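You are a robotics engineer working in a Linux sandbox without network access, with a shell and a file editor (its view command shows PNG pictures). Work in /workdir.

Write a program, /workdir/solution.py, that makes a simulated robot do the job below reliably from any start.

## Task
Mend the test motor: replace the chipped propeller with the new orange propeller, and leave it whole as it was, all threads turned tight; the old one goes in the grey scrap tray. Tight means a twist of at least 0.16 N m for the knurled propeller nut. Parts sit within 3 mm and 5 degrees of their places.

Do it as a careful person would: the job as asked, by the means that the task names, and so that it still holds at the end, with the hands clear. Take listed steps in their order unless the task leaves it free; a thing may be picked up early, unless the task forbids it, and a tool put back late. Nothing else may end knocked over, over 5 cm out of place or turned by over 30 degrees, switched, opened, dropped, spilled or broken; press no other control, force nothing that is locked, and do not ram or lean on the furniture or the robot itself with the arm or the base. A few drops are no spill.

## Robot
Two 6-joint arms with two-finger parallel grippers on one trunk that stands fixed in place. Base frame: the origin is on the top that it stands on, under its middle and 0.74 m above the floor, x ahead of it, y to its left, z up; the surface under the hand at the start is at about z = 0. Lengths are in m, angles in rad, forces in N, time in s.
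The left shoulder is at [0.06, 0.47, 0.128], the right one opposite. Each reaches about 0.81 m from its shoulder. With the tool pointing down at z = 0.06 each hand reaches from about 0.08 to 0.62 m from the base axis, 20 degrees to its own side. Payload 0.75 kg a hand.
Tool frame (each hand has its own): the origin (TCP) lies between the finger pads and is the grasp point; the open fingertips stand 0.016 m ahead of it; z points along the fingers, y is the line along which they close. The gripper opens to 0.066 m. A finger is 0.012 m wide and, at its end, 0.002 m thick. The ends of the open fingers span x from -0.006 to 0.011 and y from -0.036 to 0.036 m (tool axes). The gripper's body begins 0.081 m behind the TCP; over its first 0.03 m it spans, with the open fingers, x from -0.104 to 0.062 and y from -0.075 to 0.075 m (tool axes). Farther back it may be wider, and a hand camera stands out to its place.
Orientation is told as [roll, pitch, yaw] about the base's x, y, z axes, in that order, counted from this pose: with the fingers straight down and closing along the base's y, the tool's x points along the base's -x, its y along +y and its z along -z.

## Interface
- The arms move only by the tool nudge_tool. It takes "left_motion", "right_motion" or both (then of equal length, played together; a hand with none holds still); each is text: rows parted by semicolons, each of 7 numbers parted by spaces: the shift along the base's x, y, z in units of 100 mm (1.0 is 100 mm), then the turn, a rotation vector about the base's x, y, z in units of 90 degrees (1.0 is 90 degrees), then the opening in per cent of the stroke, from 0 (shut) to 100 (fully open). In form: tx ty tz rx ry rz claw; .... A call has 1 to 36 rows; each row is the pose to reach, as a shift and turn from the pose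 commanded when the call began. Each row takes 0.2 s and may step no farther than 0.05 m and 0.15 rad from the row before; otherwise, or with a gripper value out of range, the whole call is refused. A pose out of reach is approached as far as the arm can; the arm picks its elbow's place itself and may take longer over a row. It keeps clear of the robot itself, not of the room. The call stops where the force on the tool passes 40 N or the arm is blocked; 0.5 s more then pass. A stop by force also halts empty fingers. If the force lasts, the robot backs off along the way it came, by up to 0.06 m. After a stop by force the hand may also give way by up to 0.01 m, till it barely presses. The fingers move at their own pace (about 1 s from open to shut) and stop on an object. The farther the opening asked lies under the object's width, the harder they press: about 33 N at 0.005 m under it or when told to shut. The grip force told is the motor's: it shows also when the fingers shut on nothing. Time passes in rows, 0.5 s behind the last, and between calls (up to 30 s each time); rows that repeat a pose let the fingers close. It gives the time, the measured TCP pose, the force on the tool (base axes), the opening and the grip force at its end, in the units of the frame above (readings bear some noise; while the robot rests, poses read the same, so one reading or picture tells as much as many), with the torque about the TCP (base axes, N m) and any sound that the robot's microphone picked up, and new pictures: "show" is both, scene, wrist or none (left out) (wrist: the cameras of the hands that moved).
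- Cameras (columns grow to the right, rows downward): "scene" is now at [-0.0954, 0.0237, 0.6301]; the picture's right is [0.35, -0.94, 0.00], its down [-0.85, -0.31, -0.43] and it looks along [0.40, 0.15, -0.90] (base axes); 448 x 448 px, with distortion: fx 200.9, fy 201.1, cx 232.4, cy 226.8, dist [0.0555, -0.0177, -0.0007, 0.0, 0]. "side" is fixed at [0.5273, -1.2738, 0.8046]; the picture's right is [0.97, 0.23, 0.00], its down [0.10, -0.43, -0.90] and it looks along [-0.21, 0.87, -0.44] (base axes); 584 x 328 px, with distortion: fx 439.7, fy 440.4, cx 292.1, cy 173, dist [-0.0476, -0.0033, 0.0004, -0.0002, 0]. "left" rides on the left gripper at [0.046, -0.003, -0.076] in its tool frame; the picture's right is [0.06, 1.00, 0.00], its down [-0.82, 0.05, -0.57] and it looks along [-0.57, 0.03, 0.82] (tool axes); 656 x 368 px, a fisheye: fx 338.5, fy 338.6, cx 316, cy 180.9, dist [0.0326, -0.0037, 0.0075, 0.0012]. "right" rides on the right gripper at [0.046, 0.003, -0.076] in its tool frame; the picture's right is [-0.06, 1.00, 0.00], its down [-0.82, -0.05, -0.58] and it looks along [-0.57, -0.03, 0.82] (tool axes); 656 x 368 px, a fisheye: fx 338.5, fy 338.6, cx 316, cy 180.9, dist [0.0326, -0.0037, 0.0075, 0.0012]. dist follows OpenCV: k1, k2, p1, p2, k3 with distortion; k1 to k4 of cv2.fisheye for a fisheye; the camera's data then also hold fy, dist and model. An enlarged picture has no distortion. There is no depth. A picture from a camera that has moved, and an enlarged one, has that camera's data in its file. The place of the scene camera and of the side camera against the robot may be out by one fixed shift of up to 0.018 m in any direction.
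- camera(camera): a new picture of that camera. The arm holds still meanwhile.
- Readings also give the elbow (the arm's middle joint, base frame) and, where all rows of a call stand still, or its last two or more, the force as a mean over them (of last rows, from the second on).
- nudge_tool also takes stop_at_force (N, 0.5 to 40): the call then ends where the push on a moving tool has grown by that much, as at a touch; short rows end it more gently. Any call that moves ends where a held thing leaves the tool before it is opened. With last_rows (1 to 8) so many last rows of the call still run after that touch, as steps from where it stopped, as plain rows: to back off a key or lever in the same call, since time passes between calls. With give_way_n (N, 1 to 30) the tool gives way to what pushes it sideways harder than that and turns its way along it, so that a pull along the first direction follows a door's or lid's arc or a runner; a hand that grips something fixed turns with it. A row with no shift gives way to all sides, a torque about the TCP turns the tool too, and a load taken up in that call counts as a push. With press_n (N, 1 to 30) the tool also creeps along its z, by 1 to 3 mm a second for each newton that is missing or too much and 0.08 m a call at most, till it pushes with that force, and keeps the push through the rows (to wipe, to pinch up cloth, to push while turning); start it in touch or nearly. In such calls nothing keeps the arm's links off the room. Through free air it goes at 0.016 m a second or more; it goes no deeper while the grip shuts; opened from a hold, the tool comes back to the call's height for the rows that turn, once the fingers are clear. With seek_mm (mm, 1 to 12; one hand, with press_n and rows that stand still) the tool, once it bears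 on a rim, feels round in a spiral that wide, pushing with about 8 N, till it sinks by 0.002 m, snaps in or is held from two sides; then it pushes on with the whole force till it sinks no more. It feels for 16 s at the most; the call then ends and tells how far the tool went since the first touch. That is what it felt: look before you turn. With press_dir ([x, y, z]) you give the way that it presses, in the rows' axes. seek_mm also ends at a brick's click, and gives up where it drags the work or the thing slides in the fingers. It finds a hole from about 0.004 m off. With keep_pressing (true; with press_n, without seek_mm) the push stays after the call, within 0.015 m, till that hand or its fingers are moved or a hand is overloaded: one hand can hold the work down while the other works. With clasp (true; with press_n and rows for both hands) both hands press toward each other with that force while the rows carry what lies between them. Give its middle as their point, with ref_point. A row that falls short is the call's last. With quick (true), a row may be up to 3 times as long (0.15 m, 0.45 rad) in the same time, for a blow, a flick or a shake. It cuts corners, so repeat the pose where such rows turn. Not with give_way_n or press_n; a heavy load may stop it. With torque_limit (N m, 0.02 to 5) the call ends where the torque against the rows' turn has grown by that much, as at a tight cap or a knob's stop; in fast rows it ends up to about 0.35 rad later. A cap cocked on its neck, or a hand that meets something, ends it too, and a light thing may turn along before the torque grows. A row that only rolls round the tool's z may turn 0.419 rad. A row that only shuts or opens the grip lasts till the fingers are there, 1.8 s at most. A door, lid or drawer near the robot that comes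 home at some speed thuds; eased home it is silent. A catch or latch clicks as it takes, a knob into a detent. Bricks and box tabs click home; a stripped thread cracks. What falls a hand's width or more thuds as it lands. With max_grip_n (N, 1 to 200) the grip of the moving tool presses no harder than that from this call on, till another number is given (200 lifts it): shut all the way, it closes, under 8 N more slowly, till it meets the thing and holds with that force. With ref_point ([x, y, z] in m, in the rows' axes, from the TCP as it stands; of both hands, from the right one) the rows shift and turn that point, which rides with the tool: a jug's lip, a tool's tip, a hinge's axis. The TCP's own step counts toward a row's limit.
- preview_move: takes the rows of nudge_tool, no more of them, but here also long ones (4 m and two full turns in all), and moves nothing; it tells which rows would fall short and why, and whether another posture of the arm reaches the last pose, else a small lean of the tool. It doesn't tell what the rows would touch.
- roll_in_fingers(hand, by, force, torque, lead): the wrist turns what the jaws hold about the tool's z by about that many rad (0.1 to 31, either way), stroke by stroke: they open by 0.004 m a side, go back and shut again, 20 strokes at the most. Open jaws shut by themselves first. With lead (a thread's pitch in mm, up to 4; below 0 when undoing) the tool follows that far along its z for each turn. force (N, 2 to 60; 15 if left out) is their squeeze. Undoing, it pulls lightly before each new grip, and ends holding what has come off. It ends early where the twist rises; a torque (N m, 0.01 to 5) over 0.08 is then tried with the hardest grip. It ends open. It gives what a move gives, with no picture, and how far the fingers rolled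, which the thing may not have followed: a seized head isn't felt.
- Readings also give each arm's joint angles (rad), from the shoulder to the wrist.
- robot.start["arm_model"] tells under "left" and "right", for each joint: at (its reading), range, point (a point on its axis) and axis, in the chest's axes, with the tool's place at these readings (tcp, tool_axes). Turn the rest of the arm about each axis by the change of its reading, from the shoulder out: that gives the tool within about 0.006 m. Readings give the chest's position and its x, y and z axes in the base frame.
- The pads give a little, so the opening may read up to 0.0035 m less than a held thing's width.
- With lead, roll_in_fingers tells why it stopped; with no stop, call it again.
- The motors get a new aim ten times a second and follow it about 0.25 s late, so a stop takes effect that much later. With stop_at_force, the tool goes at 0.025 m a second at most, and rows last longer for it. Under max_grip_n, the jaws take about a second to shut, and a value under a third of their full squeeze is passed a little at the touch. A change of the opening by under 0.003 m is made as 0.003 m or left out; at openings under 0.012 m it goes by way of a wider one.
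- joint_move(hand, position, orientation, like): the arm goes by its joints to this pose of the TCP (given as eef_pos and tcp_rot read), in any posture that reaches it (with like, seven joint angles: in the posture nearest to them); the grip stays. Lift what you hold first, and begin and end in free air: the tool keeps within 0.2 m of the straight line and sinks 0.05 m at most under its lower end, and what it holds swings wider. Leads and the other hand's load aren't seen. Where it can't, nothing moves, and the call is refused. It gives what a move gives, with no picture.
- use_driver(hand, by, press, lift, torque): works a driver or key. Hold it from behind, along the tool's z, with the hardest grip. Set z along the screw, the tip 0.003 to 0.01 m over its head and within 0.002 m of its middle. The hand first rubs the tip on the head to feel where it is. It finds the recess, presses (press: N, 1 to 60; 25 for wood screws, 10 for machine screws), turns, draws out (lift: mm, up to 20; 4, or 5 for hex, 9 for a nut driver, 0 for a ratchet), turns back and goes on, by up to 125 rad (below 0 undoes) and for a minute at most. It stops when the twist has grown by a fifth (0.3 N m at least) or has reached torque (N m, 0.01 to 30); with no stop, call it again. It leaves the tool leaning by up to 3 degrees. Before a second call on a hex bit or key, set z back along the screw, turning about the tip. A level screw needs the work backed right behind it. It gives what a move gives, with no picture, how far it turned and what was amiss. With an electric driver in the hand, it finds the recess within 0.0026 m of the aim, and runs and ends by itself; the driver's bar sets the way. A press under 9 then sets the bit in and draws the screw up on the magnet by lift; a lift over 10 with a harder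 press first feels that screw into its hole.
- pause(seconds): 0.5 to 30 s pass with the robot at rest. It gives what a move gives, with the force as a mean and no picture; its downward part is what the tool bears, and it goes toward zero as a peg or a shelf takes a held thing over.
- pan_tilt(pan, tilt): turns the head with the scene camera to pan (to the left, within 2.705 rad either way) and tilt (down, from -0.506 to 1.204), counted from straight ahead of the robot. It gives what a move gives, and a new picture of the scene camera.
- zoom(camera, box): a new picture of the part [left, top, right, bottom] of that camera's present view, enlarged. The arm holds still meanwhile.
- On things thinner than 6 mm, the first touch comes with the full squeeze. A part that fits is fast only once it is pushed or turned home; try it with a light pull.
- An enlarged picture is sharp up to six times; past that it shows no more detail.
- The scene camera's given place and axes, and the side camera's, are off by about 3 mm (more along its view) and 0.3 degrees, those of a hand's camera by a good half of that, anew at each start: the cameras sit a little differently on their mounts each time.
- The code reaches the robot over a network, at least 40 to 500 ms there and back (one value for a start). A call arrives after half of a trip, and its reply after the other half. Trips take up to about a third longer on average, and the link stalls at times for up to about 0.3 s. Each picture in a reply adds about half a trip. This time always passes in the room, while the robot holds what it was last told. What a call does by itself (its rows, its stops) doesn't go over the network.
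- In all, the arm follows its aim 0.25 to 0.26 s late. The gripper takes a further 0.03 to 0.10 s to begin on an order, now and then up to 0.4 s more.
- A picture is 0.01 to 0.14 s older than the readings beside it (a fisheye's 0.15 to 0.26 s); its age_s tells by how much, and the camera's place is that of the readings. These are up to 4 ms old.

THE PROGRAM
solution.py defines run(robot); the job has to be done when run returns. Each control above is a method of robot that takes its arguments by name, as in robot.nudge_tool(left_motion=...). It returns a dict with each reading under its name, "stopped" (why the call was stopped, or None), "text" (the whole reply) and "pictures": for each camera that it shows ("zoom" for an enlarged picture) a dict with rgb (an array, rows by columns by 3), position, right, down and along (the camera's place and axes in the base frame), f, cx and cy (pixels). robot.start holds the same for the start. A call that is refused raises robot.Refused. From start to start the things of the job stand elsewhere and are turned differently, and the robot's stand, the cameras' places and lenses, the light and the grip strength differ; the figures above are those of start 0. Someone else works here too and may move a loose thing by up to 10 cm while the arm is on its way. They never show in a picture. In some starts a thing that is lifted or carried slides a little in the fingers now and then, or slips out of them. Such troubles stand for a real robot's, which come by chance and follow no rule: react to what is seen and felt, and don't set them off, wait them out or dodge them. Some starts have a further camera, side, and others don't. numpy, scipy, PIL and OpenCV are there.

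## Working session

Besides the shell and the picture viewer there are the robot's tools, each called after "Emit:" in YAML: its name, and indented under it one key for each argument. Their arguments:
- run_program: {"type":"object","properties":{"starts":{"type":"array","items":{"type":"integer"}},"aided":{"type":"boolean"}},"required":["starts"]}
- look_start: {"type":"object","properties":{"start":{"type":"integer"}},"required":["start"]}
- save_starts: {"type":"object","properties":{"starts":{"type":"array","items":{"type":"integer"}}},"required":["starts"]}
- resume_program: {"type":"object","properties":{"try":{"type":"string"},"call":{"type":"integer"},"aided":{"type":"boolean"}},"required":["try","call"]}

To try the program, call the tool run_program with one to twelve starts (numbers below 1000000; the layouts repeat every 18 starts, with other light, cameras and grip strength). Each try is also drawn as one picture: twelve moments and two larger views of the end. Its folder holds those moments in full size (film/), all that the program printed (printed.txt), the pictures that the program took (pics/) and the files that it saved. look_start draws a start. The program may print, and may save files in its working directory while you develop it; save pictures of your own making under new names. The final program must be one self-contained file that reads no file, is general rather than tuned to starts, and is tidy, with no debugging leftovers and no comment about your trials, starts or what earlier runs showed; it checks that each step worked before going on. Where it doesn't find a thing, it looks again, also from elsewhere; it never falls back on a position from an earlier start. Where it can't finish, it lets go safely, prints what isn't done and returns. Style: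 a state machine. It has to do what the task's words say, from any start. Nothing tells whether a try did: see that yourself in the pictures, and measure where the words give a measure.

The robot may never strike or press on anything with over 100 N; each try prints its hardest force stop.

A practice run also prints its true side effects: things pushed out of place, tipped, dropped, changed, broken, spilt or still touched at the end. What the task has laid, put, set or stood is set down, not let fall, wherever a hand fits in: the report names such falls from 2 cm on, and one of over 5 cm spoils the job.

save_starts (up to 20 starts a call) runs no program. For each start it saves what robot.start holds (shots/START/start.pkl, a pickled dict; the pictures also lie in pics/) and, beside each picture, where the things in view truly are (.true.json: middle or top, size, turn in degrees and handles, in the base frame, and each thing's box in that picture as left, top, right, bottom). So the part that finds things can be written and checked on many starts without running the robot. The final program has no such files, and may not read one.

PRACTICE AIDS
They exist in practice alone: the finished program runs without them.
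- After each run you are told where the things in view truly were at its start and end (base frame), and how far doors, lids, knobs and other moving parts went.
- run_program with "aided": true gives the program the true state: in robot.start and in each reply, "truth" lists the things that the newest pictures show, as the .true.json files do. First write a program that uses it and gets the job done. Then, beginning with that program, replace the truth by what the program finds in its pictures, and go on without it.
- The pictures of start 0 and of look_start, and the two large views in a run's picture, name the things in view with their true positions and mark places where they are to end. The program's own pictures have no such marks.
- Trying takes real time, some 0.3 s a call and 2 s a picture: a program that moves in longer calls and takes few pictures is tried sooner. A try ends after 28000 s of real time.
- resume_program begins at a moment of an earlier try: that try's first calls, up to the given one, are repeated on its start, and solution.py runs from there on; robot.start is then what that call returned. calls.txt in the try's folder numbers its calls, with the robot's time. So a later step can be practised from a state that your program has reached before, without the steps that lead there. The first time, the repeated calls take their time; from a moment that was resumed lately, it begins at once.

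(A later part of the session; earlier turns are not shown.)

```bash
cd /workdir/dev; cat build.sh; cat sol/p0_head.py; cat sol/p1_view.py; cat sol/p2_grid.py
```

```text
#!/bin/bash
# build.sh final | dev | RUN STATE
cd /workdir/dev
if [ "$1" = final ]; then cat sol/p*.py > ../solution.py; exit; fi
cat sol/p*.py dbg.py > ../solution.py
if [ "$1" != dev ]; then
  sed -i "s#^RESUME = None#RESUME = '/workdir/runs/$1/state$2.pkl'#" ../solution.py
  T=$(grep "^== $2 t=" ../runs/$1/printed.txt | sed 's/.* t=\([0-9.]*\).*/\1/')
  grep " $T s" ../runs/$1/calls.txt | tail -3
fi
python3 -m py_compile ../solution.py
"""Replace the chipped propeller of the test motor, with the left arm.

The grid of the cutting mat tells where the hand's camera truly is, so all places
are kept in the frame of that grid.  Lengths are in m, angles in rad, forces in N.
"""
import math
from collections import Counter
from dataclasses import dataclass
from enum import Enum, auto

import cv2
import numpy as np
from scipy.spatial.transform import Rotation

UP = np.array([0.0, 0.0, 1.0])
FINGERS_DOWN = np.diag([-1.0, 1.0, -1.0])


class Trouble(Exception):
    """A step did not work out."""


# ---------------------------------------------------------------- geometry

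def turn_by(vector):
    return Rotation.from_rotvec(vector).as_matrix()


def turn_of(matrix):
    return Rotation.from_matrix(matrix).as_rotvec()


def tool_axes(yaw, pitch=0.0):
    """The hand's camera looks toward yaw; pitch swings the fingertips that way, about their closing line."""
    return turn_by(yaw * UP) @ turn_by([0, -pitch, 0]) @ FINGERS_DOWN


def yaw_of(axes):
    return math.atan2(-axes[0, 1], axes[1, 1])


def pitch_of(axes):
    return math.atan2(axes[2, 0], -axes[2, 2])


def heading(yaw):
    return np.array([math.cos(yaw), math.sin(yaw), 0.0])


def bearing(vector):
    return math.atan2(vector[1], vector[0])


def nearest(angle, to=0.0, period=2 * math.pi):
    return to + (angle - to + period / 2) % period - period / 2


def at(place, z):
    return np.array([place[0], place[1], z], float)


def apart(a, b):
    return math.hypot(a[0] - b[0], a[1] - b[1])


def robust_fit(residuals, scale, prior, start=None):
    """Least squares that shrugs off outliers; the unknowns are drawn toward zero by their prior."""
    pull = 1 / np.asarray(prior, float) ** 2
    x = np.zeros(len(pull)) if start is None else np.array(start, float)
    for k in range(8):
        r = residuals(x)
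        slope = np.column_stack([(residuals(x + 1e-5 * e) - r) / 1e-5 for e in np.eye(len(x))])
        weight = 1 / (1 + (r / (scale * max(1.0, 4 / (1 + k)))) ** 2) ** 2 / scale ** 2
        weighted = (slope * weight[:, None]).T
        x -= np.linalg.solve(weighted @ slope + np.diag(pull), weighted @ r + pull * x)
    return x, residuals(x)


# ---------------------------------------------------------------- cameras

class View:
    """A picture with its lens and the camera's pose."""

    def __init__(self, picture):
        self.rgb = np.asarray(picture["rgb"])
        self.size = np.array(self.rgb.shape[1::-1])
        self.place = np.array(picture["position"], float)
        u, _, vt = np.linalg.svd(np.column_stack([picture[k] for k in ("right", "down", "along")]))
        self.axes = u @ vt
        self.focal = np.array([picture["f"], picture.get("fy", picture["f"])], float)
        self.centre = np.array([picture["cx"], picture["cy"]], float)
        self.model = picture.get("model")
        self.dist = picture.get("dist")
        self.tone = 50 * np.log(self.rgb.astype(np.float32) + 12)

    def pixels(self, points):
        """Pixels of points given in the camera's axes."""
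        x, y, z = np.moveaxis(points, -1, 0)
        if self.model == "fisheye":
            r = np.hypot(x, y) + 1e-12
            t = np.arctan2(r, z)
            gain = t * np.polyval([*self.dist[3::-1], 1], t * t) / r
            u, v = x * gain, y * gain
        else:
            u, v = x / np.maximum(z, 1e-4), y / np.maximum(z, 1e-4)
            if self.model:
                k1, k2, p1, p2, k3 = self.dist
                r2 = np.minimum(u * u + v * v, 3.0)
                gain = np.polyval([k3, k2, k1, 1], r2)
                u, v = (u * gain + 2 * p1 * u * v + p2 * (r2 + 2 * u * u),
                        v * gain + 2 * p2 * u * v + p1 * (r2 + 2 * v * v))
        return np.stack([u, v], -1) * self.focal + self.centre

    def project(self, points):
        return self.pixels((np.asarray(points, float) - self.place) @ self.axes)

    def rays(self, pixels):
        """Unit directions of pixels, found by walking along the lens model."""
        slopes = np.zeros_like(pixels, float)
        for _ in range(30):
            rays = np.column_stack([slopes, np.ones(len(slopes))])
            slopes += (pixels - self.pixels(rays)) / self.focal
        return rays / np.linalg.norm(rays, axis=1, keepdims=True) @ self.axes.T

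    def shows(self, pixels, margin=0):
        return np.all((pixels >= margin) & (pixels <= self.size - 1 - margin), axis=-1)

    def along_ray(self, points, z):
        """The points at height z that look the same as the given ones."""
        rays = points - self.place
        return self.place + rays * (z - self.place[2]) / rays[..., 2:]

    def outline(self, points, tangents):
        """Pixels and unit normals of points on a curve."""
        pixels = self.project(points)
        step = self.project(points + 1e-4 * tangents) - pixels
        step /= np.linalg.norm(step, axis=1, keepdims=True) + 1e-12
        return pixels, np.column_stack([step[:, 1], -step[:, 0]])


def sample(image, pixels, border=cv2.BORDER_REPLICATE):
    pixels = np.asarray(pixels, np.float32)
    return cv2.remap(image, pixels[..., 0], pixels[..., 1], cv2.INTER_LINEAR, borderMode=border)


class Plan:
    """A level square, on which pictures are drawn as seen from above."""

    def __init__(self, view, centre, half, cell):
        self.cell = cell
        steps = np.arange(-round(half / cell), round(half / cell) + 1) * cell
        self.x, self.y = np.meshgrid(centre[0] + steps, centre[1] + steps, indexing="ij")
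        self.z = centre[2]
        self.pixels = view.project(np.dstack([self.x, self.y, np.full_like(self.x, self.z)]))
        self.seen = view.shows(self.pixels)

    def draw(self, image):
        return sample(image, self.pixels)

    def distance(self, place):
        return np.hypot(self.x - place[0], self.y - place[1])

    def best(self, score):
        k = np.unravel_index(score.argmax(), score.shape)
        return np.array([self.x[k], self.y[k], self.z]), float(score[k])


def is_green(rgb):
    r, g, b = cv2.split(cv2.GaussianBlur(rgb.astype(np.float32), (0, 0), 1.2) + 2)
    return (g > 1.17 * r) & (g > b) & (b > 0.5 * g) & (g > 25)


# ---------------------------------------------------------------- the mat's grid

FINE, COARSE = 0.01, 0.05


def grid_lines(view):
    """Two layers: how much lighter the mat is than its surroundings, and where it shows."""
    mask = cv2.erode(is_green(view.rgb).astype(np.uint8), np.ones((5, 5), np.uint8)).astype(np.float32)
    grey = view.rgb.astype(np.float32).sum(2) + 10
    base = cv2.GaussianBlur(grey * mask, (0, 0), 4) / (cv2.GaussianBlur(mask, (0, 0), 4) + 1e-4)
    return np.dstack([np.clip(grey / (base + 1e-3) - 1, -0.15, 0.25) * mask, mask])


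def grid_patches(view, lines, on_mat, cells):
    """Windowed patches of the mat from above: middle, x values, y values and line pattern."""
    middle = np.round(view.place + view.axes[:, 2] * view.place[2] * 0.6, 3)
    plan = Plan(view, at(middle, 0), 0.24, 0.001)
    both = plan.draw(lines) * (plan.seen & on_mat(plan.x, plan.y))[..., None]
    window = np.outer(*[np.hanning(cells + 2)[1:-1]] * 2)
    starts = range(0, len(both) - cells, cells // 2)
    for i in starts:
        for j in starts:
            pattern, weight = (both[i:i + cells, j:j + cells, k] * window for k in (0, 1))
            total = weight.sum()
            if total > 0.45 * window.sum():
                xs, ys = plan.x[i:i + cells, 0], plan.y[0, j:j + cells]
                middle = np.array([weight.sum(1) @ xs, weight.sum(0) @ ys, 0]) / total
                yield middle, xs, ys, (pattern - weight * pattern.sum() / total) / total


def on_table(view, change, rays):
    """Where rays meet the table, once the camera is shifted and turned by change."""
    place, rays = view.place + change[:3], rays @ (turn_by(change[3:]) @ view.axes).T
    return place[:2] - rays[:, :2] * (place[2] / rays[:, 2])[:, None]


def move_view(view, change):
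    view.place, view.axes = view.place + change[:3], turn_by(change[3:]) @ view.axes


def match_line_spacing(view, lines, on_mat):
    """Set the camera's height and axes by the spacing and direction of the lines."""
    sweep, found = np.arange(-24.0, 25.0), []
    for middle, xs, ys, pattern in grid_patches(view, lines, on_mat, 56):
        for axis in (0, 1):
            fx, fy = sweep + (axis == 0) / FINE, sweep + (axis == 1) / FINE
            power = np.abs(np.exp(-2j * np.pi * np.outer(fx, xs)) @ pattern @ np.exp(-2j * np.pi * np.outer(ys, fy)))
            i, j = np.unravel_index(power.argmax(), power.shape)
            if 0 < min(i, j) and max(i, j) < len(sweep) - 1 and power[i, j] > 0.002:
                found.append([*middle, axis, fx[i] + peak_offset(*power[i - 1:i + 2, j]),
                              fy[j] + peak_offset(*power[i, j - 1:j + 2])])
    if len(found) < 8:
        return False
    found = np.array(found)
    pick = np.arange(len(found)), found[:, 3].astype(int)
    rays = [(found[:, :3] + step - view.place) @ view.axes for step in ([0, 0, 0], [0.002, 0, 0], [0, 0.002, 0])]

    def residuals(x):
        here, along_x, along_y = (on_table(view, np.r_[0, 0, x], r)[pick] / (0.002 * FINE) for r in rays)
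        return np.r_[along_x - here - found[:, 4], along_y - here - found[:, 5]]

    move_view(view, np.r_[0, 0, robust_fit(residuals, 1.5, [0.015, 0.1, 0.1, 0.1])[0]])
    return True


def match_line_places(view, lines, on_mat):
    """Move the camera till the fine lines lie on whole centimetres; gives the share that does."""
    patches = list(grid_patches(view, lines, on_mat, 36))
    if len(patches) < 6:
        return 0.0
    middles = np.array([patch[0] for patch in patches])
    waves = np.array([[pattern.sum(1) @ np.exp(2j * np.pi * xs / FINE), pattern.sum(0) @ np.exp(2j * np.pi * ys / FINE)]
                      for _, xs, ys, pattern in patches])
    weight = np.minimum(np.abs(waves) / (np.median(np.abs(waves)) + 1e-12), 1.3)
    common = np.angle((np.exp(1j * np.angle(waves)) * weight).sum(0)) * FINE / (2 * np.pi)
    wanted = middles[:, :2] - np.angle(waves) * FINE / (2 * np.pi) + common
    rays = (middles - view.place) @ view.axes
    change, left = robust_fit(lambda x: (nearest(on_table(view, x, rays) - wanted, 0, FINE) * weight).ravel(),
                              0.0004, [0.02, 0.02, 0.01, 0.05, 0.05, 0.05])
    move_view(view, change - np.r_[common, 0, 0, 0, 0])
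    return float(np.mean(np.abs(left) < 0.0008 * weight.ravel()))


def match_coarse_lines(view, lines, on_mat):
    """Shift the camera by whole fine cells till the bold lines lie on multiples of their spacing."""
    count = round(COARSE / FINE)
    votes = np.zeros((2, count))
    for _, xs, ys, pattern in grid_patches(view, lines, on_mat, 36):
        for axis, (values, profile) in enumerate(((xs, pattern.sum(1)), (ys, pattern.sum(0)))):
            line = np.round(values / FINE).astype(int)
            close = np.abs(values / FINE - line) < 0.16
            np.add.at(votes[axis], line[close] % count, profile[close])
    view.place = view.place - at(votes.argmax(1) * FINE, 0)


def register(view, on_mat):
    """Correct a view's pose by the grid; where that fails, it stays as it was."""
    place, axes, lines = view.place, view.axes, grid_lines(view)
    if all(match_line_spacing(view, lines, on_mat) for _ in range(2)):
        share = [match_line_places(view, lines, on_mat) for _ in range(3)][-1]
        if share > 0.75:
            match_coarse_lines(view, lines, on_mat)
            view.place = at(nearest(view.place[:2], place[:2], COARSE), view.place[2])
            return True
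    view.place, view.axes = place, axes
    return False
```

```bash
cd /workdir/dev; cat sol/p3_edges.py; cat sol/p4_find.py
```

```text
# ---------------------------------------------------------------- edges and shapes

def peak_offset(before, peak, after):
    return 0.5 * (before - after) / np.minimum(before - 2 * peak + after, -1e-12)


def fit_edges(view, model, prior, reaches, rising=False):
    """Fit the unknowns of model, which gives pixels and normals, to the picture's edges.

    Gives the unknowns and the share of the outline that lies on an edge.
    """
    image, x, share = cv2.GaussianBlur(view.tone, (0, 0), 0.8), np.zeros(len(prior)), 0.0
    for reach in reaches:
        pixels, normals = model(x)
        steps = np.arange(-reach - 1, reach + 1.01, 0.5)
        across = sample(image, pixels[:, None] + steps[None, :, None] * normals[:, None])
        steps, rise = steps[2:-2], across[:, 4:] - across[:, :-4]
        rise = rise.mean(2) if rising else np.linalg.norm(rise, axis=2)
        k = np.clip((rise * np.exp(-0.5 * (steps / reach / 1.2) ** 2)).argmax(1), 1, len(steps) - 2)
        before, peak, after = (rise[np.arange(len(k)), k + j] for j in (-1, 0, 1))
        good = (peak > 4) & (peak >= before) & (peak >= after) & view.shows(pixels, reach)
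        if good.sum() < 8:
            return x, 0.0
        edge = pixels + (steps[k] + 0.5 * peak_offset(before, peak, after))[:, None] * normals
        x, left = robust_fit(lambda x: ((model(x)[0] - edge) * normals).sum(1)[good], max(0.7, reach / 4), prior, x)
        share = float(np.sum(np.abs(left) < max(1.2, reach / 3)) / len(good))
    return x, share


def polyline(corners, counts):
    """Points and tangents along straight edges."""
    points, tangents = [], []
    for a, b, count in zip(corners, corners[1:], counts):
        points.append(a + np.linspace(0.08, 0.92, count)[:, None] * (b - a))
        tangents.append(np.tile((b - a) / np.linalg.norm(b - a), (count, 1)))
    return np.vstack(points), np.vstack(tangents)


def rectangle(centre, yaw, half_length, half_width):
    along, across = heading(yaw) * half_length, heading(yaw + math.pi / 2) * half_width
    corners = [centre + i * along + j * across for i, j in ((1, 1), (-1, 1), (-1, -1), (1, -1), (1, 1))]
    return polyline(corners, [round(half / 0.0015) for half in (half_length, half_width) * 2])


def circles(centre, radii, count=72):
    angles = np.arange(count) * 2 * math.pi / count
    spokes = np.column_stack([np.cos(angles), np.sin(angles), 0 * angles])
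    return np.vstack([centre + r * spokes for r in radii]), np.tile(np.cross(UP, spokes), (len(radii), 1))


def edge_field(view, plan):
    """Edge directions from above, as vectors of the doubled angle whose length levels off at one."""
    image = cv2.GaussianBlur(plan.draw(view.tone), (0, 0), 1.3)
    gx, gy = (cv2.Sobel(image, cv2.CV_32F, j, i, scale=1.3 / 8) for i, j in ((1, 0), (0, 1)))
    strength = ((gx * gx + gy * gy).sum(2) + 4) / (plan.seen + np.float32(1e-9))
    return (gx * gx - gy * gy).sum(2) / strength, (2 * gx * gy).sum(2) / strength


def mean_over(layer, cell, points, weights=1.0):
    """For each place of a plan, the weighted mean of a layer over points laid round that place."""
    half = int(np.abs(points[:, :2]).max() / cell) + 3
    kernel = np.zeros((2 * half + 1,) * 2, np.float32)
    np.add.at(kernel, tuple((np.round(points[:, :2] / cell).astype(int) + half).T), weights / len(points))
    return cv2.filter2D(np.float32(layer), -1, cv2.GaussianBlur(kernel, (0, 0), 0.6), borderType=cv2.BORDER_CONSTANT)


def votes(field, cell, points, tangents):
    """For each place of a plan, how well an outline round it follows the edges (up to one)."""
    x, y = tangents[:, 0], tangents[:, 1]
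    return mean_over(field[0], cell, points, y * y - x * x) + mean_over(field[1], cell, points, -2 * x * y)


# ---------------------------------------------------------------- finding things

PLATE_HALF, PLATE_TOP = 0.0635, 0.012
BLADE_HEIGHT, SHAFT_TIP = 0.083, 0.122
TRAY_HALVES, TRAY_RIM, TRAY_FLOOR = (0.134, 0.0415), 0.022, 0.004
SPINNER_SHAPE = np.array([[0, 19.9], [8, 19.6], [16, 19.3], [22, 17.3], [28, 15.2], [33, 13.9], [38, 11.5],
                          [42, 8.8], [45, 6.0], [47, 3.2], [48, 0]]) / 1000
FINGER_SHAPE = np.array([[11.4, 43.6, 0.6], [8.9, 33, 17.4], [-1.3, 33, 17.4], [-6.3, 33, -12.1]]) / 1000


def orangeness(rgb):
    r, g, b = cv2.split(cv2.GaussianBlur(rgb.astype(np.float32), (0, 0), 0.7) + 4)
    return np.clip((r / g - 1.42) / 0.2, 0, 1) * (g > 1.1 * b) * (r > 60)


def greyness(rgb):
    r, g, b = cv2.split(cv2.GaussianBlur(rgb.astype(np.float32), (0, 0), 1.0) + 4)
    return ((r > 0.85 * g) & (r < 1.55 * b)).astype(np.float32)


def finger_offset(view, place, axes):
    """Where the open fingers show, in the tool's axes, against where they should; and how well they fit."""
    def model(x):
        sides = []
        for side in (1, -1):
            points, tangents = polyline(FINGER_SHAPE * [1, side, 1], (25, 25, 35))
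            sides.append(view.outline(place + (points + x) @ axes.T, -side * tangents @ axes.T))
        return tuple(np.vstack(part) for part in zip(*sides))

    return fit_edges(view, model, [0.003] * 3, (12, 6, 3, 2), rising=True)


def find_rectangle(view, guess, span, halves, yaws, cell, solid=False):
    """The best level, grey rectangle near a guess: its middle, its yaw and the share of its edges that shows.

    Of a solid one, the lower edges that face the camera count as well.
    """
    def edges(middle, yaw):
        points, tangents = rectangle(middle, yaw, *halves)
        facing = (np.cross(tangents, UP) * (view.place - points)).sum(1) > 0.15 * view.place[2]
        lower = facing & solid
        return np.vstack([points, points[lower] * [1, 1, 0]]), np.vstack([tangents, tangents[lower]])

    plan = Plan(view, guess, span + math.hypot(*halves) + 0.02, cell)
    field, grey, found = edge_field(view, plan), plan.draw(greyness(view.rgb)), []
    for yaw in yaws:
        inside = np.vstack([rectangle(np.zeros(3), yaw, halves[0] - k, halves[1] - k)[0] for k in (0.008, 0.02)])
        points, tangents = edges(guess, yaw)
        score = votes(field, cell, view.along_ray(points, guess[2]) - guess, tangents) + 0.3 * mean_over(grey, cell, inside)
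        found.append((*plan.best(np.where(plan.distance(guess) <= span, score, -1)), yaw))
    middle, _, yaw = max(found, key=lambda entry: entry[1])
    points, tangents = edges(middle, yaw)

    def model(x):
        turn = turn_by(x[2] * UP).T
        return view.outline((points - middle) @ turn + middle + at(x, 0), tangents @ turn)

    x, share = fit_edges(view, model, [0.005, 0.005, 0.05], (5, 3, 2))
    return middle + at(x, 0), yaw + x[2], share


def find_plate(view, guess, span, yaw=None):
    """The middle and yaw of the stand's plate, and the share of its edges that shows."""
    halves, guess = (PLATE_HALF, PLATE_HALF), at(guess, PLATE_TOP)
    if yaw is None:
        guess, yaw, _ = find_rectangle(view, guess, span, halves, np.radians(np.arange(0, 90, 4)), 0.002, True)
        span = 0.02
    return find_rectangle(view, guess, span, halves, yaw + np.radians(np.arange(-6, 7, 1.5)), 0.001, True)


def blade_points(yaw, radii):
    return np.outer(np.r_[radii, -np.asarray(radii)], heading(yaw))


def blade_direction(view, hub):
    """The yaw of the blades round a hub, and how fully orange they show along it."""
    radii, yaws = np.arange(0.035, 0.09, 0.002), np.radians(np.arange(0, 180, 0.5))
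    pixels = view.project(hub + np.array([blade_points(yaw, radii) for yaw in yaws]))
    orange = (sample(orangeness(view.rgb), pixels) * view.shows(pixels)).mean(1)
    turns = nearest(yaws - yaws[orange.argmax()], 0, math.pi)
    weight = np.maximum(orange - 0.4 * orange.max(), 1e-9) * (np.abs(turns) < 0.35)
    return yaws[orange.argmax()] + weight @ turns / weight.sum(), float(orange.max())


def propeller_candidates(view, guess, span, count=5):
    """Middles of the long orange things on the table, the likeliest first."""
    plan = Plan(view, guess, span + 0.15, 0.002)
    orange, score = plan.draw(orangeness(view.rgb)) * plan.seen, -1
    for yaw in np.radians(np.arange(0, 180, 3)):
        blades = blade_points(yaw, np.arange(0.02, 0.112, 0.002))
        beside = heading(yaw + math.pi / 2) * 0.02
        around = np.vstack([blades + beside, blades - beside, np.tile(blade_points(yaw, np.arange(0.12, 0.14, 0.002)), (5, 1))])
        score = np.maximum(score, mean_over(orange, plan.cell, blades) - mean_over(orange, plan.cell, around))
    score = np.where(plan.distance(guess) <= span, score, -1)
    for _ in range(count):
        place, best = plan.best(score)
        if best > 0.3:
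            yield place
        score[plan.distance(place) < 0.06] = -1


def ring_votes(view, radii, guess, span, cell):
    plan = Plan(view, guess, span + max(radii) + 5 * cell, cell)
    score = votes(edge_field(view, plan), cell, *circles(np.zeros(3), radii, 360))
    return plan.best(np.where(plan.distance(guess) <= span, score, -1))


def find_ring(view, radii, guess, span, slack=0.0, cell=0.00025):
    """The middle of a level ring near a guess whose height is known within slack, and how well it fits."""
    heights = guess[2] + 0.002 * np.arange(-round(slack / 0.002), round(slack / 0.002) + 1)
    middle, score = max((ring_votes(view, radii, view.along_ray(guess, z), span, cell) for z in heights),
                        key=lambda entry: entry[1])
    reach = max(2, round(0.0005 * view.focal[0] / np.linalg.norm(middle - view.place)))
    x, _ = fit_edges(view, lambda x: view.outline(*circles(middle + x, radii)),
                     [0.003, 0.003, max(slack, 1e-5)], (reach + 1, reach))
    return middle + x, score


def spinner_outline(view, top):
    """Pixels and outward normals of the outline of a spinner with its point at top."""
    depth = SPINNER_SHAPE[-1, 0]
    surface = np.vstack([circles(UP * (z - depth), [r], 90)[0] for z, r in SPINNER_SHAPE])
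    pixels = view.project(top + surface)
    normals = circles(np.zeros(3), [1.0], 90)[0][:, :2]
    return pixels[(pixels @ normals.T).argmax(0)], normals


def find_spinner(view, guess, span, slack=0.0):
    """The point of an upright spinner near a guess whose height is known within slack, and how well it fits."""
    pixels, _ = spinner_outline(view, guess)
    middle = guess - UP * SPINNER_SHAPE[-1, 0] / 2
    rim = view.along_ray(view.place + view.rays(pixels), middle[2])
    sides = np.roll(rim, -3, 0) - np.roll(rim, 3, 0)
    plan = Plan(view, middle, span + 0.045, 0.0007)
    score = votes(edge_field(view, plan), plan.cell, rim - middle, sides / np.linalg.norm(sides, axis=1)[:, None])
    score += 0.5 * mean_over(plan.draw(greyness(view.rgb)), plan.cell, 0.8 * (rim - middle))
    top = at(plan.best(np.where(plan.distance(middle) <= span, score, -1))[0], guess[2])
    x, share = fit_edges(view, lambda x: spinner_outline(view, top + x), [0.003, 0.003, max(slack, 1e-5)], (10, 6, 4))
    return top + x, share
```

```bash
cd /workdir/dev; cat sol/p5_arm.py; cat sol/p6_eyes.py
```

```text
# ---------------------------------------------------------------- the arm

JOINTS = [0, 1, 3, 4, 5, 6]
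SHOULDER, ELBOW, ROLL = 1, 2, 5
ROLL_RANGE = 3.03
FULL_GAP = 0.066
STRETCH = 0.585          # the wrist's distance from the shoulder up to which the arm steers well
HAND_LENGTH = 0.2        # from the wrist to the TCP


class Arm:
    """An arm steered by its joints, so that their sag and friction can be made up for.

    place and axes are the tool's true pose: the reading with the error that the camera last showed.
    """

    def __init__(self, robot, side):
        self.robot, self.side = robot, side
        model = robot.start["arm_model"][side]
        chest, frame = np.array(robot.start["chest position"]), np.array(robot.start["chest axes"]).T
        self.pivots = chest + np.array(model["point"])[JOINTS] @ frame.T
        self.hinges = np.array(model["axis"])[JOINTS] @ frame.T
        self.hinges /= np.linalg.norm(self.hinges, axis=1, keepdims=True)
        self.rest = np.array(model["at"])[JOINTS]
        self.rest_place = chest + frame @ model["tcp"]
        self.rest_axes = Rotation.from_matrix(frame @ np.array(model["tool_axes"]).T).as_matrix()
        self.shoulder = self.pivots[SHOULDER]
        self.place_error, self.axes_error = np.zeros(3), np.eye(3)
        self.learnt_lag = np.zeros((2, 6))
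        self.opening = 100
        self.note(robot.start)
        self.aim = None

    def note(self, reply):
        def read(name):
            return np.array(reply[f"{self.side}_{name}"], float)

        self.read_place = read("eef_pos")
        self.read_axes = Rotation.from_euler("xyz", read("tcp_rot")).as_matrix() @ FINGERS_DOWN
        self.joints = self.solve(self.read_place, self.read_axes, read("joint angles")[JOINTS])
        self.force, self.twist = read("force"), float(read("wrist_torque")[2])
        self.width = float(read("gripper_width"))

    @property
    def place(self):
        return self.read_place + self.place_error

    @property
    def axes(self):
        return self.axes_error @ self.read_axes

    def forward(self, joints):
        """The tool's place and axes, and their slopes, at these joint angles."""
        axes, shift, pivots, hinges = np.eye(3), np.zeros(3), [], []
        for pivot, hinge, change in zip(self.pivots, self.hinges, joints - self.rest):
            pivots.append(axes @ pivot + shift)
            hinges.append(axes @ hinge)
            turn = turn_by(hinge * change)
            shift, axes = shift + axes @ (pivot - turn @ pivot), axes @ turn
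        place = axes @ self.rest_place + shift
        return place, axes @ self.rest_axes, np.hstack([np.cross(hinges, place - np.array(pivots)), hinges]).T

    def solve(self, place, axes, joints):
        joints = joints.copy()
        for _ in range(40):
            here, facing, slopes = self.forward(joints)
            error = np.r_[place - here, turn_of(axes @ facing.T)]
            if np.abs(error).max() < 1e-6:
                break
            step = np.linalg.solve(slopes.T @ slopes + 1e-6 * np.eye(6), slopes.T @ error)
            joints += step * min(1.0, 0.2 / np.abs(step).max())
        return joints

    def posture(self, place, axes):
        """Joint angles that put the tool truly at this pose."""
        seed = self.joints.copy()
        seed[0] = -bearing(place - self.shoulder)
        seed[ROLL] = nearest(yaw_of(axes) + seed[0])
        return self.solve(place - self.place_error, self.axes_error.T @ axes, seed)

    def stretch(self, place, axes):
        """How far the wrist is from the shoulder at this pose."""
        wrist = place - self.place_error - HAND_LENGTH * self.axes_error.T @ axes[:, 2]
        return float(np.linalg.norm(wrist - self.shoulder))

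    def reaching(self, place, yaw, pitch=0.0, about=None, limit=STRETCH):
        """The tool's axes, with as little outward lean (about a level line) as brings the place within reach."""
        across = bearing(place - self.shoulder) - math.pi / 2
        hinge = heading(across if about is None else nearest(about, across, math.pi))
        for lean in np.arange(0, 0.7, 0.005):
            axes = turn_by(lean * hinge) @ tool_axes(yaw, pitch)
            if self.stretch(place, axes) < limit:
                return axes
        raise Trouble("a place is out of reach")

    def roll_for(self, place, yaw):
        """The last joint's angle at which the tool has this yaw."""
        return nearest(yaw - bearing(place - self.shoulder))

    def lags(self, joints):
        """How far each joint's aim leads it when it moves backward (first row) or forward."""
        far = apart(self.forward(joints)[0], self.shoulder) - 0.26
        sag = np.array([-0.7, -11 - 60 * far, -7.5, 0, 1.5, 0]) / 1000
        friction = np.array([2.9, 14 + 25 * far, 8.5, 2.5, 5, 3]) / 1000
        return np.array([sag - friction, sag + friction]) + self.learnt_lag

    def send(self, rows, **options):
        """Play rows of shift, turn and opening; gives why they were stopped, if they were."""
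        text = ";".join(" ".join(f"{x:.6f}" for x in (*shift * 10, *turn / (math.pi / 2), opening))
                        for shift, turn, opening in rows)
        try:
            reply = self.robot.nudge_tool(**{f"{self.side}_motion": text}, **options)
        except self.robot.Refused as refusal:
            raise Trouble(f"a move was refused ({refusal})")
        self.note(reply)
        if reply["stopped"]:
            self.aim = None
        return reply["stopped"]

    def take_aim(self):
        """Make the commanded pose known again: a move by the joints to where the arm already is."""
        self.aim = self.joints + self.lags(self.joints).mean(0)
        place, axes, _ = self.forward(self.aim)
        try:
            self.note(self.robot.joint_move(
                hand=self.side, position=place.tolist(), like=np.insert(self.aim, 2, 0).tolist(),
                orientation=Rotation.from_matrix(axes @ FINGERS_DOWN).as_euler("xyz").tolist()))
        except self.robot.Refused:
            self.aim = self.joints.copy()

    def follow(self, aims, openings=None, **options):
        if self.aim is None:
            self.take_aim()
        for first in range(0, len(aims), 22):
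            place, axes, _ = self.forward(self.aim)
            poses = [self.forward(aim) for aim in aims[first:first + 22]]
            self.aim = aims[first + len(poses) - 1]
            stopped = self.send([(p - place, turn_of(a @ axes.T), opening) for (p, a, _), opening
                                 in zip(poses, openings or [self.opening] * len(poses))], **options)
            if stopped:
                raise Trouble(f"a move was stopped ({stopped})")

    def sparing(self, move):
        """The same small move with the stiffest joints left still, where others can stand in."""
        slopes = self.forward(self.joints)[2] * np.array([5, 5, 1, 0.15, 0.15, 0.15])[:, None]
        free = np.ones(6, bool)
        for joint, least in ((SHOULDER, 0.004), (ELBOW, 0.002)):
            if abs(move[joint]) < least:
                free[joint] = False
                move[free] += np.linalg.lstsq(slopes[:, free], slopes[:, joint] * move[joint], rcond=None)[0]
                move[joint] = 0
        return np.where(np.abs(move) < np.array([0.0005, 0, 0, 0.0015, 0.0015, 0.004]), 0, move)

    def go(self, place, axes, pace=0.025):
        """Move along a straight line, each joint aimed ahead by its lag."""
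        if self.aim is None:
            self.take_aim()
        start, goal = self.joints, self.posture(place, axes)
        if abs(goal[ROLL]) > ROLL_RANGE:
            raise Trouble("the wrist cannot turn that far")
        ends = self.forward(start)[0], self.forward(goal)[0]
        move = goal - start
        turn = abs(move[ROLL] - move[0]) + np.linalg.norm(axes[:, 2] - self.axes[:, 2])
        count = math.ceil(max(np.linalg.norm(ends[1] - ends[0]) / pace, turn / 0.11, 1))
        path = [start + self.sparing(move.copy())] if count == 1 else [
            self.solve(ends[0] + t * (ends[1] - ends[0]), self.forward(start + t * move)[1], start + t * move)
            for t in np.arange(1, count + 1) / count]
        aims, lag = [], self.aim - start
        for before, joints in zip([start] + path, path):
            lags, way = self.lags(joints), np.sign(np.round(joints - before, 4))
            resting = 0.8 * np.clip(lag, *lags) + 0.2 * lags.mean(0)
            lag = np.where(way == 0, resting, np.where(way > 0, lags[1], lags[0]))
            aims.append(joints + lag)
        self.follow(aims)
        missed = np.clip(path[-1] - self.joints, -0.006, 0.006) * (0.45 if count == 1 else 0.2)
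        self.learnt_lag = np.clip(self.learnt_lag + np.array([way < 0, way > 0]) * missed, -0.015, 0.015)

    def settle(self, place, axes, within=0.0005, height=0.001, tries=8):
        """Move till the tool is that near to a pose."""
        for _ in range(tries):
            if (apart(place, self.place) < within and abs(place[2] - self.place[2]) < height
                    and np.linalg.norm(turn_of(axes @ self.axes.T)) < 0.012 + 5 * within):
                return
            self.go(place, axes, pace=0.01)

    def slide(self, place, axes, step=0.003):
        """Go up or down in short, steered steps; gives False where something is in the way."""
        way, learnt, stalls = np.sign(place[2] - self.place[2]), self.learnt_lag.copy(), 0
        for _ in range(40):
            height = self.place[2]
            left = (place[2] - height) * way
            if left < 0.0007:
                return True
            self.go(at(place, height + way * min(step, left)), axes)
            resistance = -way * self.force[2]
            stalls = stalls + 1 if resistance > 11 and (self.place[2] - height) * way < 0.4 * min(step, left) else 0
            if stalls > 1 or resistance > 22:
                break
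        self.learnt_lag = learnt
        return False

    def grip(self, gap, force=15):
        """Work the fingers, with the arm aimed so that it neither pushes nor sinks meanwhile."""
        aim, before = self.joints + self.lags(self.joints).mean(0), self.opening
        self.opening = min(100.0, 100 * gap / FULL_GAP)
        self.follow([aim, aim], [before, self.opening], max_grip_n=force)

    def roll(self, to, pace=0.41, **options):
        """Turn the last joint alone to that angle; gives why it stopped short, if it did."""
        if self.aim is None:
            self.take_aim()
        angle = to - self.aim[ROLL]
        turn, count = self.forward(self.aim)[2][3:, ROLL] * angle, max(1, math.ceil(abs(angle) / pace))
        self.aim = np.r_[self.aim[:ROLL], to]
        return self.send([(np.zeros(3), turn * k / count, self.opening) for k in range(1, count + 1)], **options)


# ---------------------------------------------------------------- looking

BENCH = np.array([0.34, 0.14, 0.0])      # the middle of what the arm can work on
BENCH_HALF = 0.34


class Eyes:
    """The hand's camera and the scene camera, with their pictures put into the grid's frame."""

    def __init__(self, robot, arm):
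        self.robot, self.arm = robot, arm
        self.lens = View(robot.start["pictures"][arm.side])
        self.told_mount = arm.axes.T @ (self.lens.place - arm.place)
        self.mount, self.mount_axes, self.mount_fit = self.told_mount, arm.axes.T @ self.lens.axes, 0.0
        self.head, self.head_shift, self.head_turn = None, np.zeros(3), np.eye(3)
        self.mat = np.array([[-1.0, -1.0], [1.0, 1.0]])
        self.fixed = False
        self.measure_mount(self.lens, arm.place, arm.axes)

    def on_mat(self, x, y):
        return (x > self.mat[0, 0]) & (x < self.mat[1, 0]) & (y > self.mat[0, 1]) & (y < self.mat[1, 1])

    def measure_mount(self, view, place, axes):
        """Learn where the camera sits on the hand from where it shows the open fingers."""
        if self.arm.width > FULL_GAP - 0.0005:
            offset, share = finger_offset(view, place, axes)
            if share > self.mount_fit:
                self.mount, self.mount_fit = self.told_mount - offset, share

    def hand_view(self, picture):
        """A picture of the hand's camera, posed by the arm's known error; and the tool's pose as read."""
        view, arm = View(picture), self.arm
        axes = arm.read_axes if "dist" not in picture else view.axes @ self.mount_axes.T
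        place = view.place - axes @ self.told_mount
        if "dist" in picture and self.mount_fit < 0.9:
            self.measure_mount(view, place, axes)
        view.place = place + arm.place_error + arm.axes_error @ axes @ self.mount
        view.axes = arm.axes_error @ view.axes
        return view, place, axes

    def look(self):
        """A picture from the hand; where it shows the grid, the arm learns its true pose from it."""
        side = self.arm.side
        view, place, axes = self.hand_view(self.robot.camera(camera=side)["pictures"][side])
        self.fixed = register(view, self.on_mat)
        if self.fixed:
            true_axes = view.axes @ self.mount_axes.T
            self.arm.axes_error = true_axes @ axes.T
            self.arm.place_error = view.place - true_axes @ self.mount - place
        return view

    def zoom(self, camera, wide, point, half):
        middle = wide.project(point)
        half = np.clip(half * wide.focal[0] / np.linalg.norm(point - wide.place), wide.size[0] / 12, wide.size[1] / 2 - 1)
        middle = np.clip(middle, half, wide.size - half)
        return self.robot.zoom(camera=camera, box=[int(x) for x in (*middle - half, *middle + half)])["pictures"]["zoom"]

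    def close_up(self, point, half=0.024):
        """An enlarged picture from the hand."""
        self.lens.place, self.lens.axes = self.arm.place + self.arm.axes @ self.mount, self.arm.axes @ self.mount_axes
        return self.hand_view(self.zoom(self.arm.side, self.lens, point, half))[0]

    def head_view(self, picture):
        view = View(picture)
        view.place, view.axes = view.place + self.head_shift, self.head_turn @ view.axes
        return view

    def turn_head(self, pan, tilt):
        self.head_shift, self.head_turn = np.zeros(3), np.eye(3)
        self.head = View(self.robot.pan_tilt(pan=pan, tilt=tilt)["pictures"]["scene"])

    def overview(self, point=BENCH, half=BENCH_HALF):
        """An enlarged picture from the head."""
        return self.head_view(self.zoom("scene", self.head, point, half))

    def correct_head(self, view, shift, turn):
        """Shift and turn a picture from the head, and all that follow."""
        self.head_shift, self.head_turn = self.head_shift + shift, turn @ self.head_turn
        for each in (view, self.head):
            each.place, each.axes = each.place + shift, turn @ each.axes

    def register_head(self, view):
        place, axes = view.place, view.axes
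        found = register(view, self.on_mat)
        shift, turn = view.place - place, view.axes @ axes.T
        view.place, view.axes = place, axes
        self.correct_head(view, shift, turn)
        return found

    def find_mat(self, view, near):
        """Note the bounds of the mat round a place; gives a plan with the room that is free on it."""
        plan = Plan(view, BENCH, 0.42, 0.003)
        green = (plan.draw(is_green(view.rgb).astype(np.float32)) > 0.5) & plan.seen
        green = cv2.morphologyEx(green.astype(np.uint8), cv2.MORPH_OPEN, np.ones((3, 3), np.uint8))
        labels = cv2.connectedComponents(green, connectivity=4)[1]
        counts = np.bincount(labels[(plan.distance(near) < 0.2) & (green > 0)], minlength=2)
        if counts.max() < 500:
            raise Trouble("the mat does not show")
        mat = labels == counts.argmax()
        self.mat = np.array([[f(plan.x[mat]), f(plan.y[mat])] for f in (np.min, np.max)]) + [[-0.006], [0.006]]
        mat = cv2.morphologyEx((green & self.on_mat(plan.x, plan.y)).astype(np.uint8), cv2.MORPH_CLOSE, np.ones((3, 3), np.uint8))
        plan.room = cv2.distanceTransform(mat, cv2.DIST_L2, 5) * plan.cell
        return plan
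```

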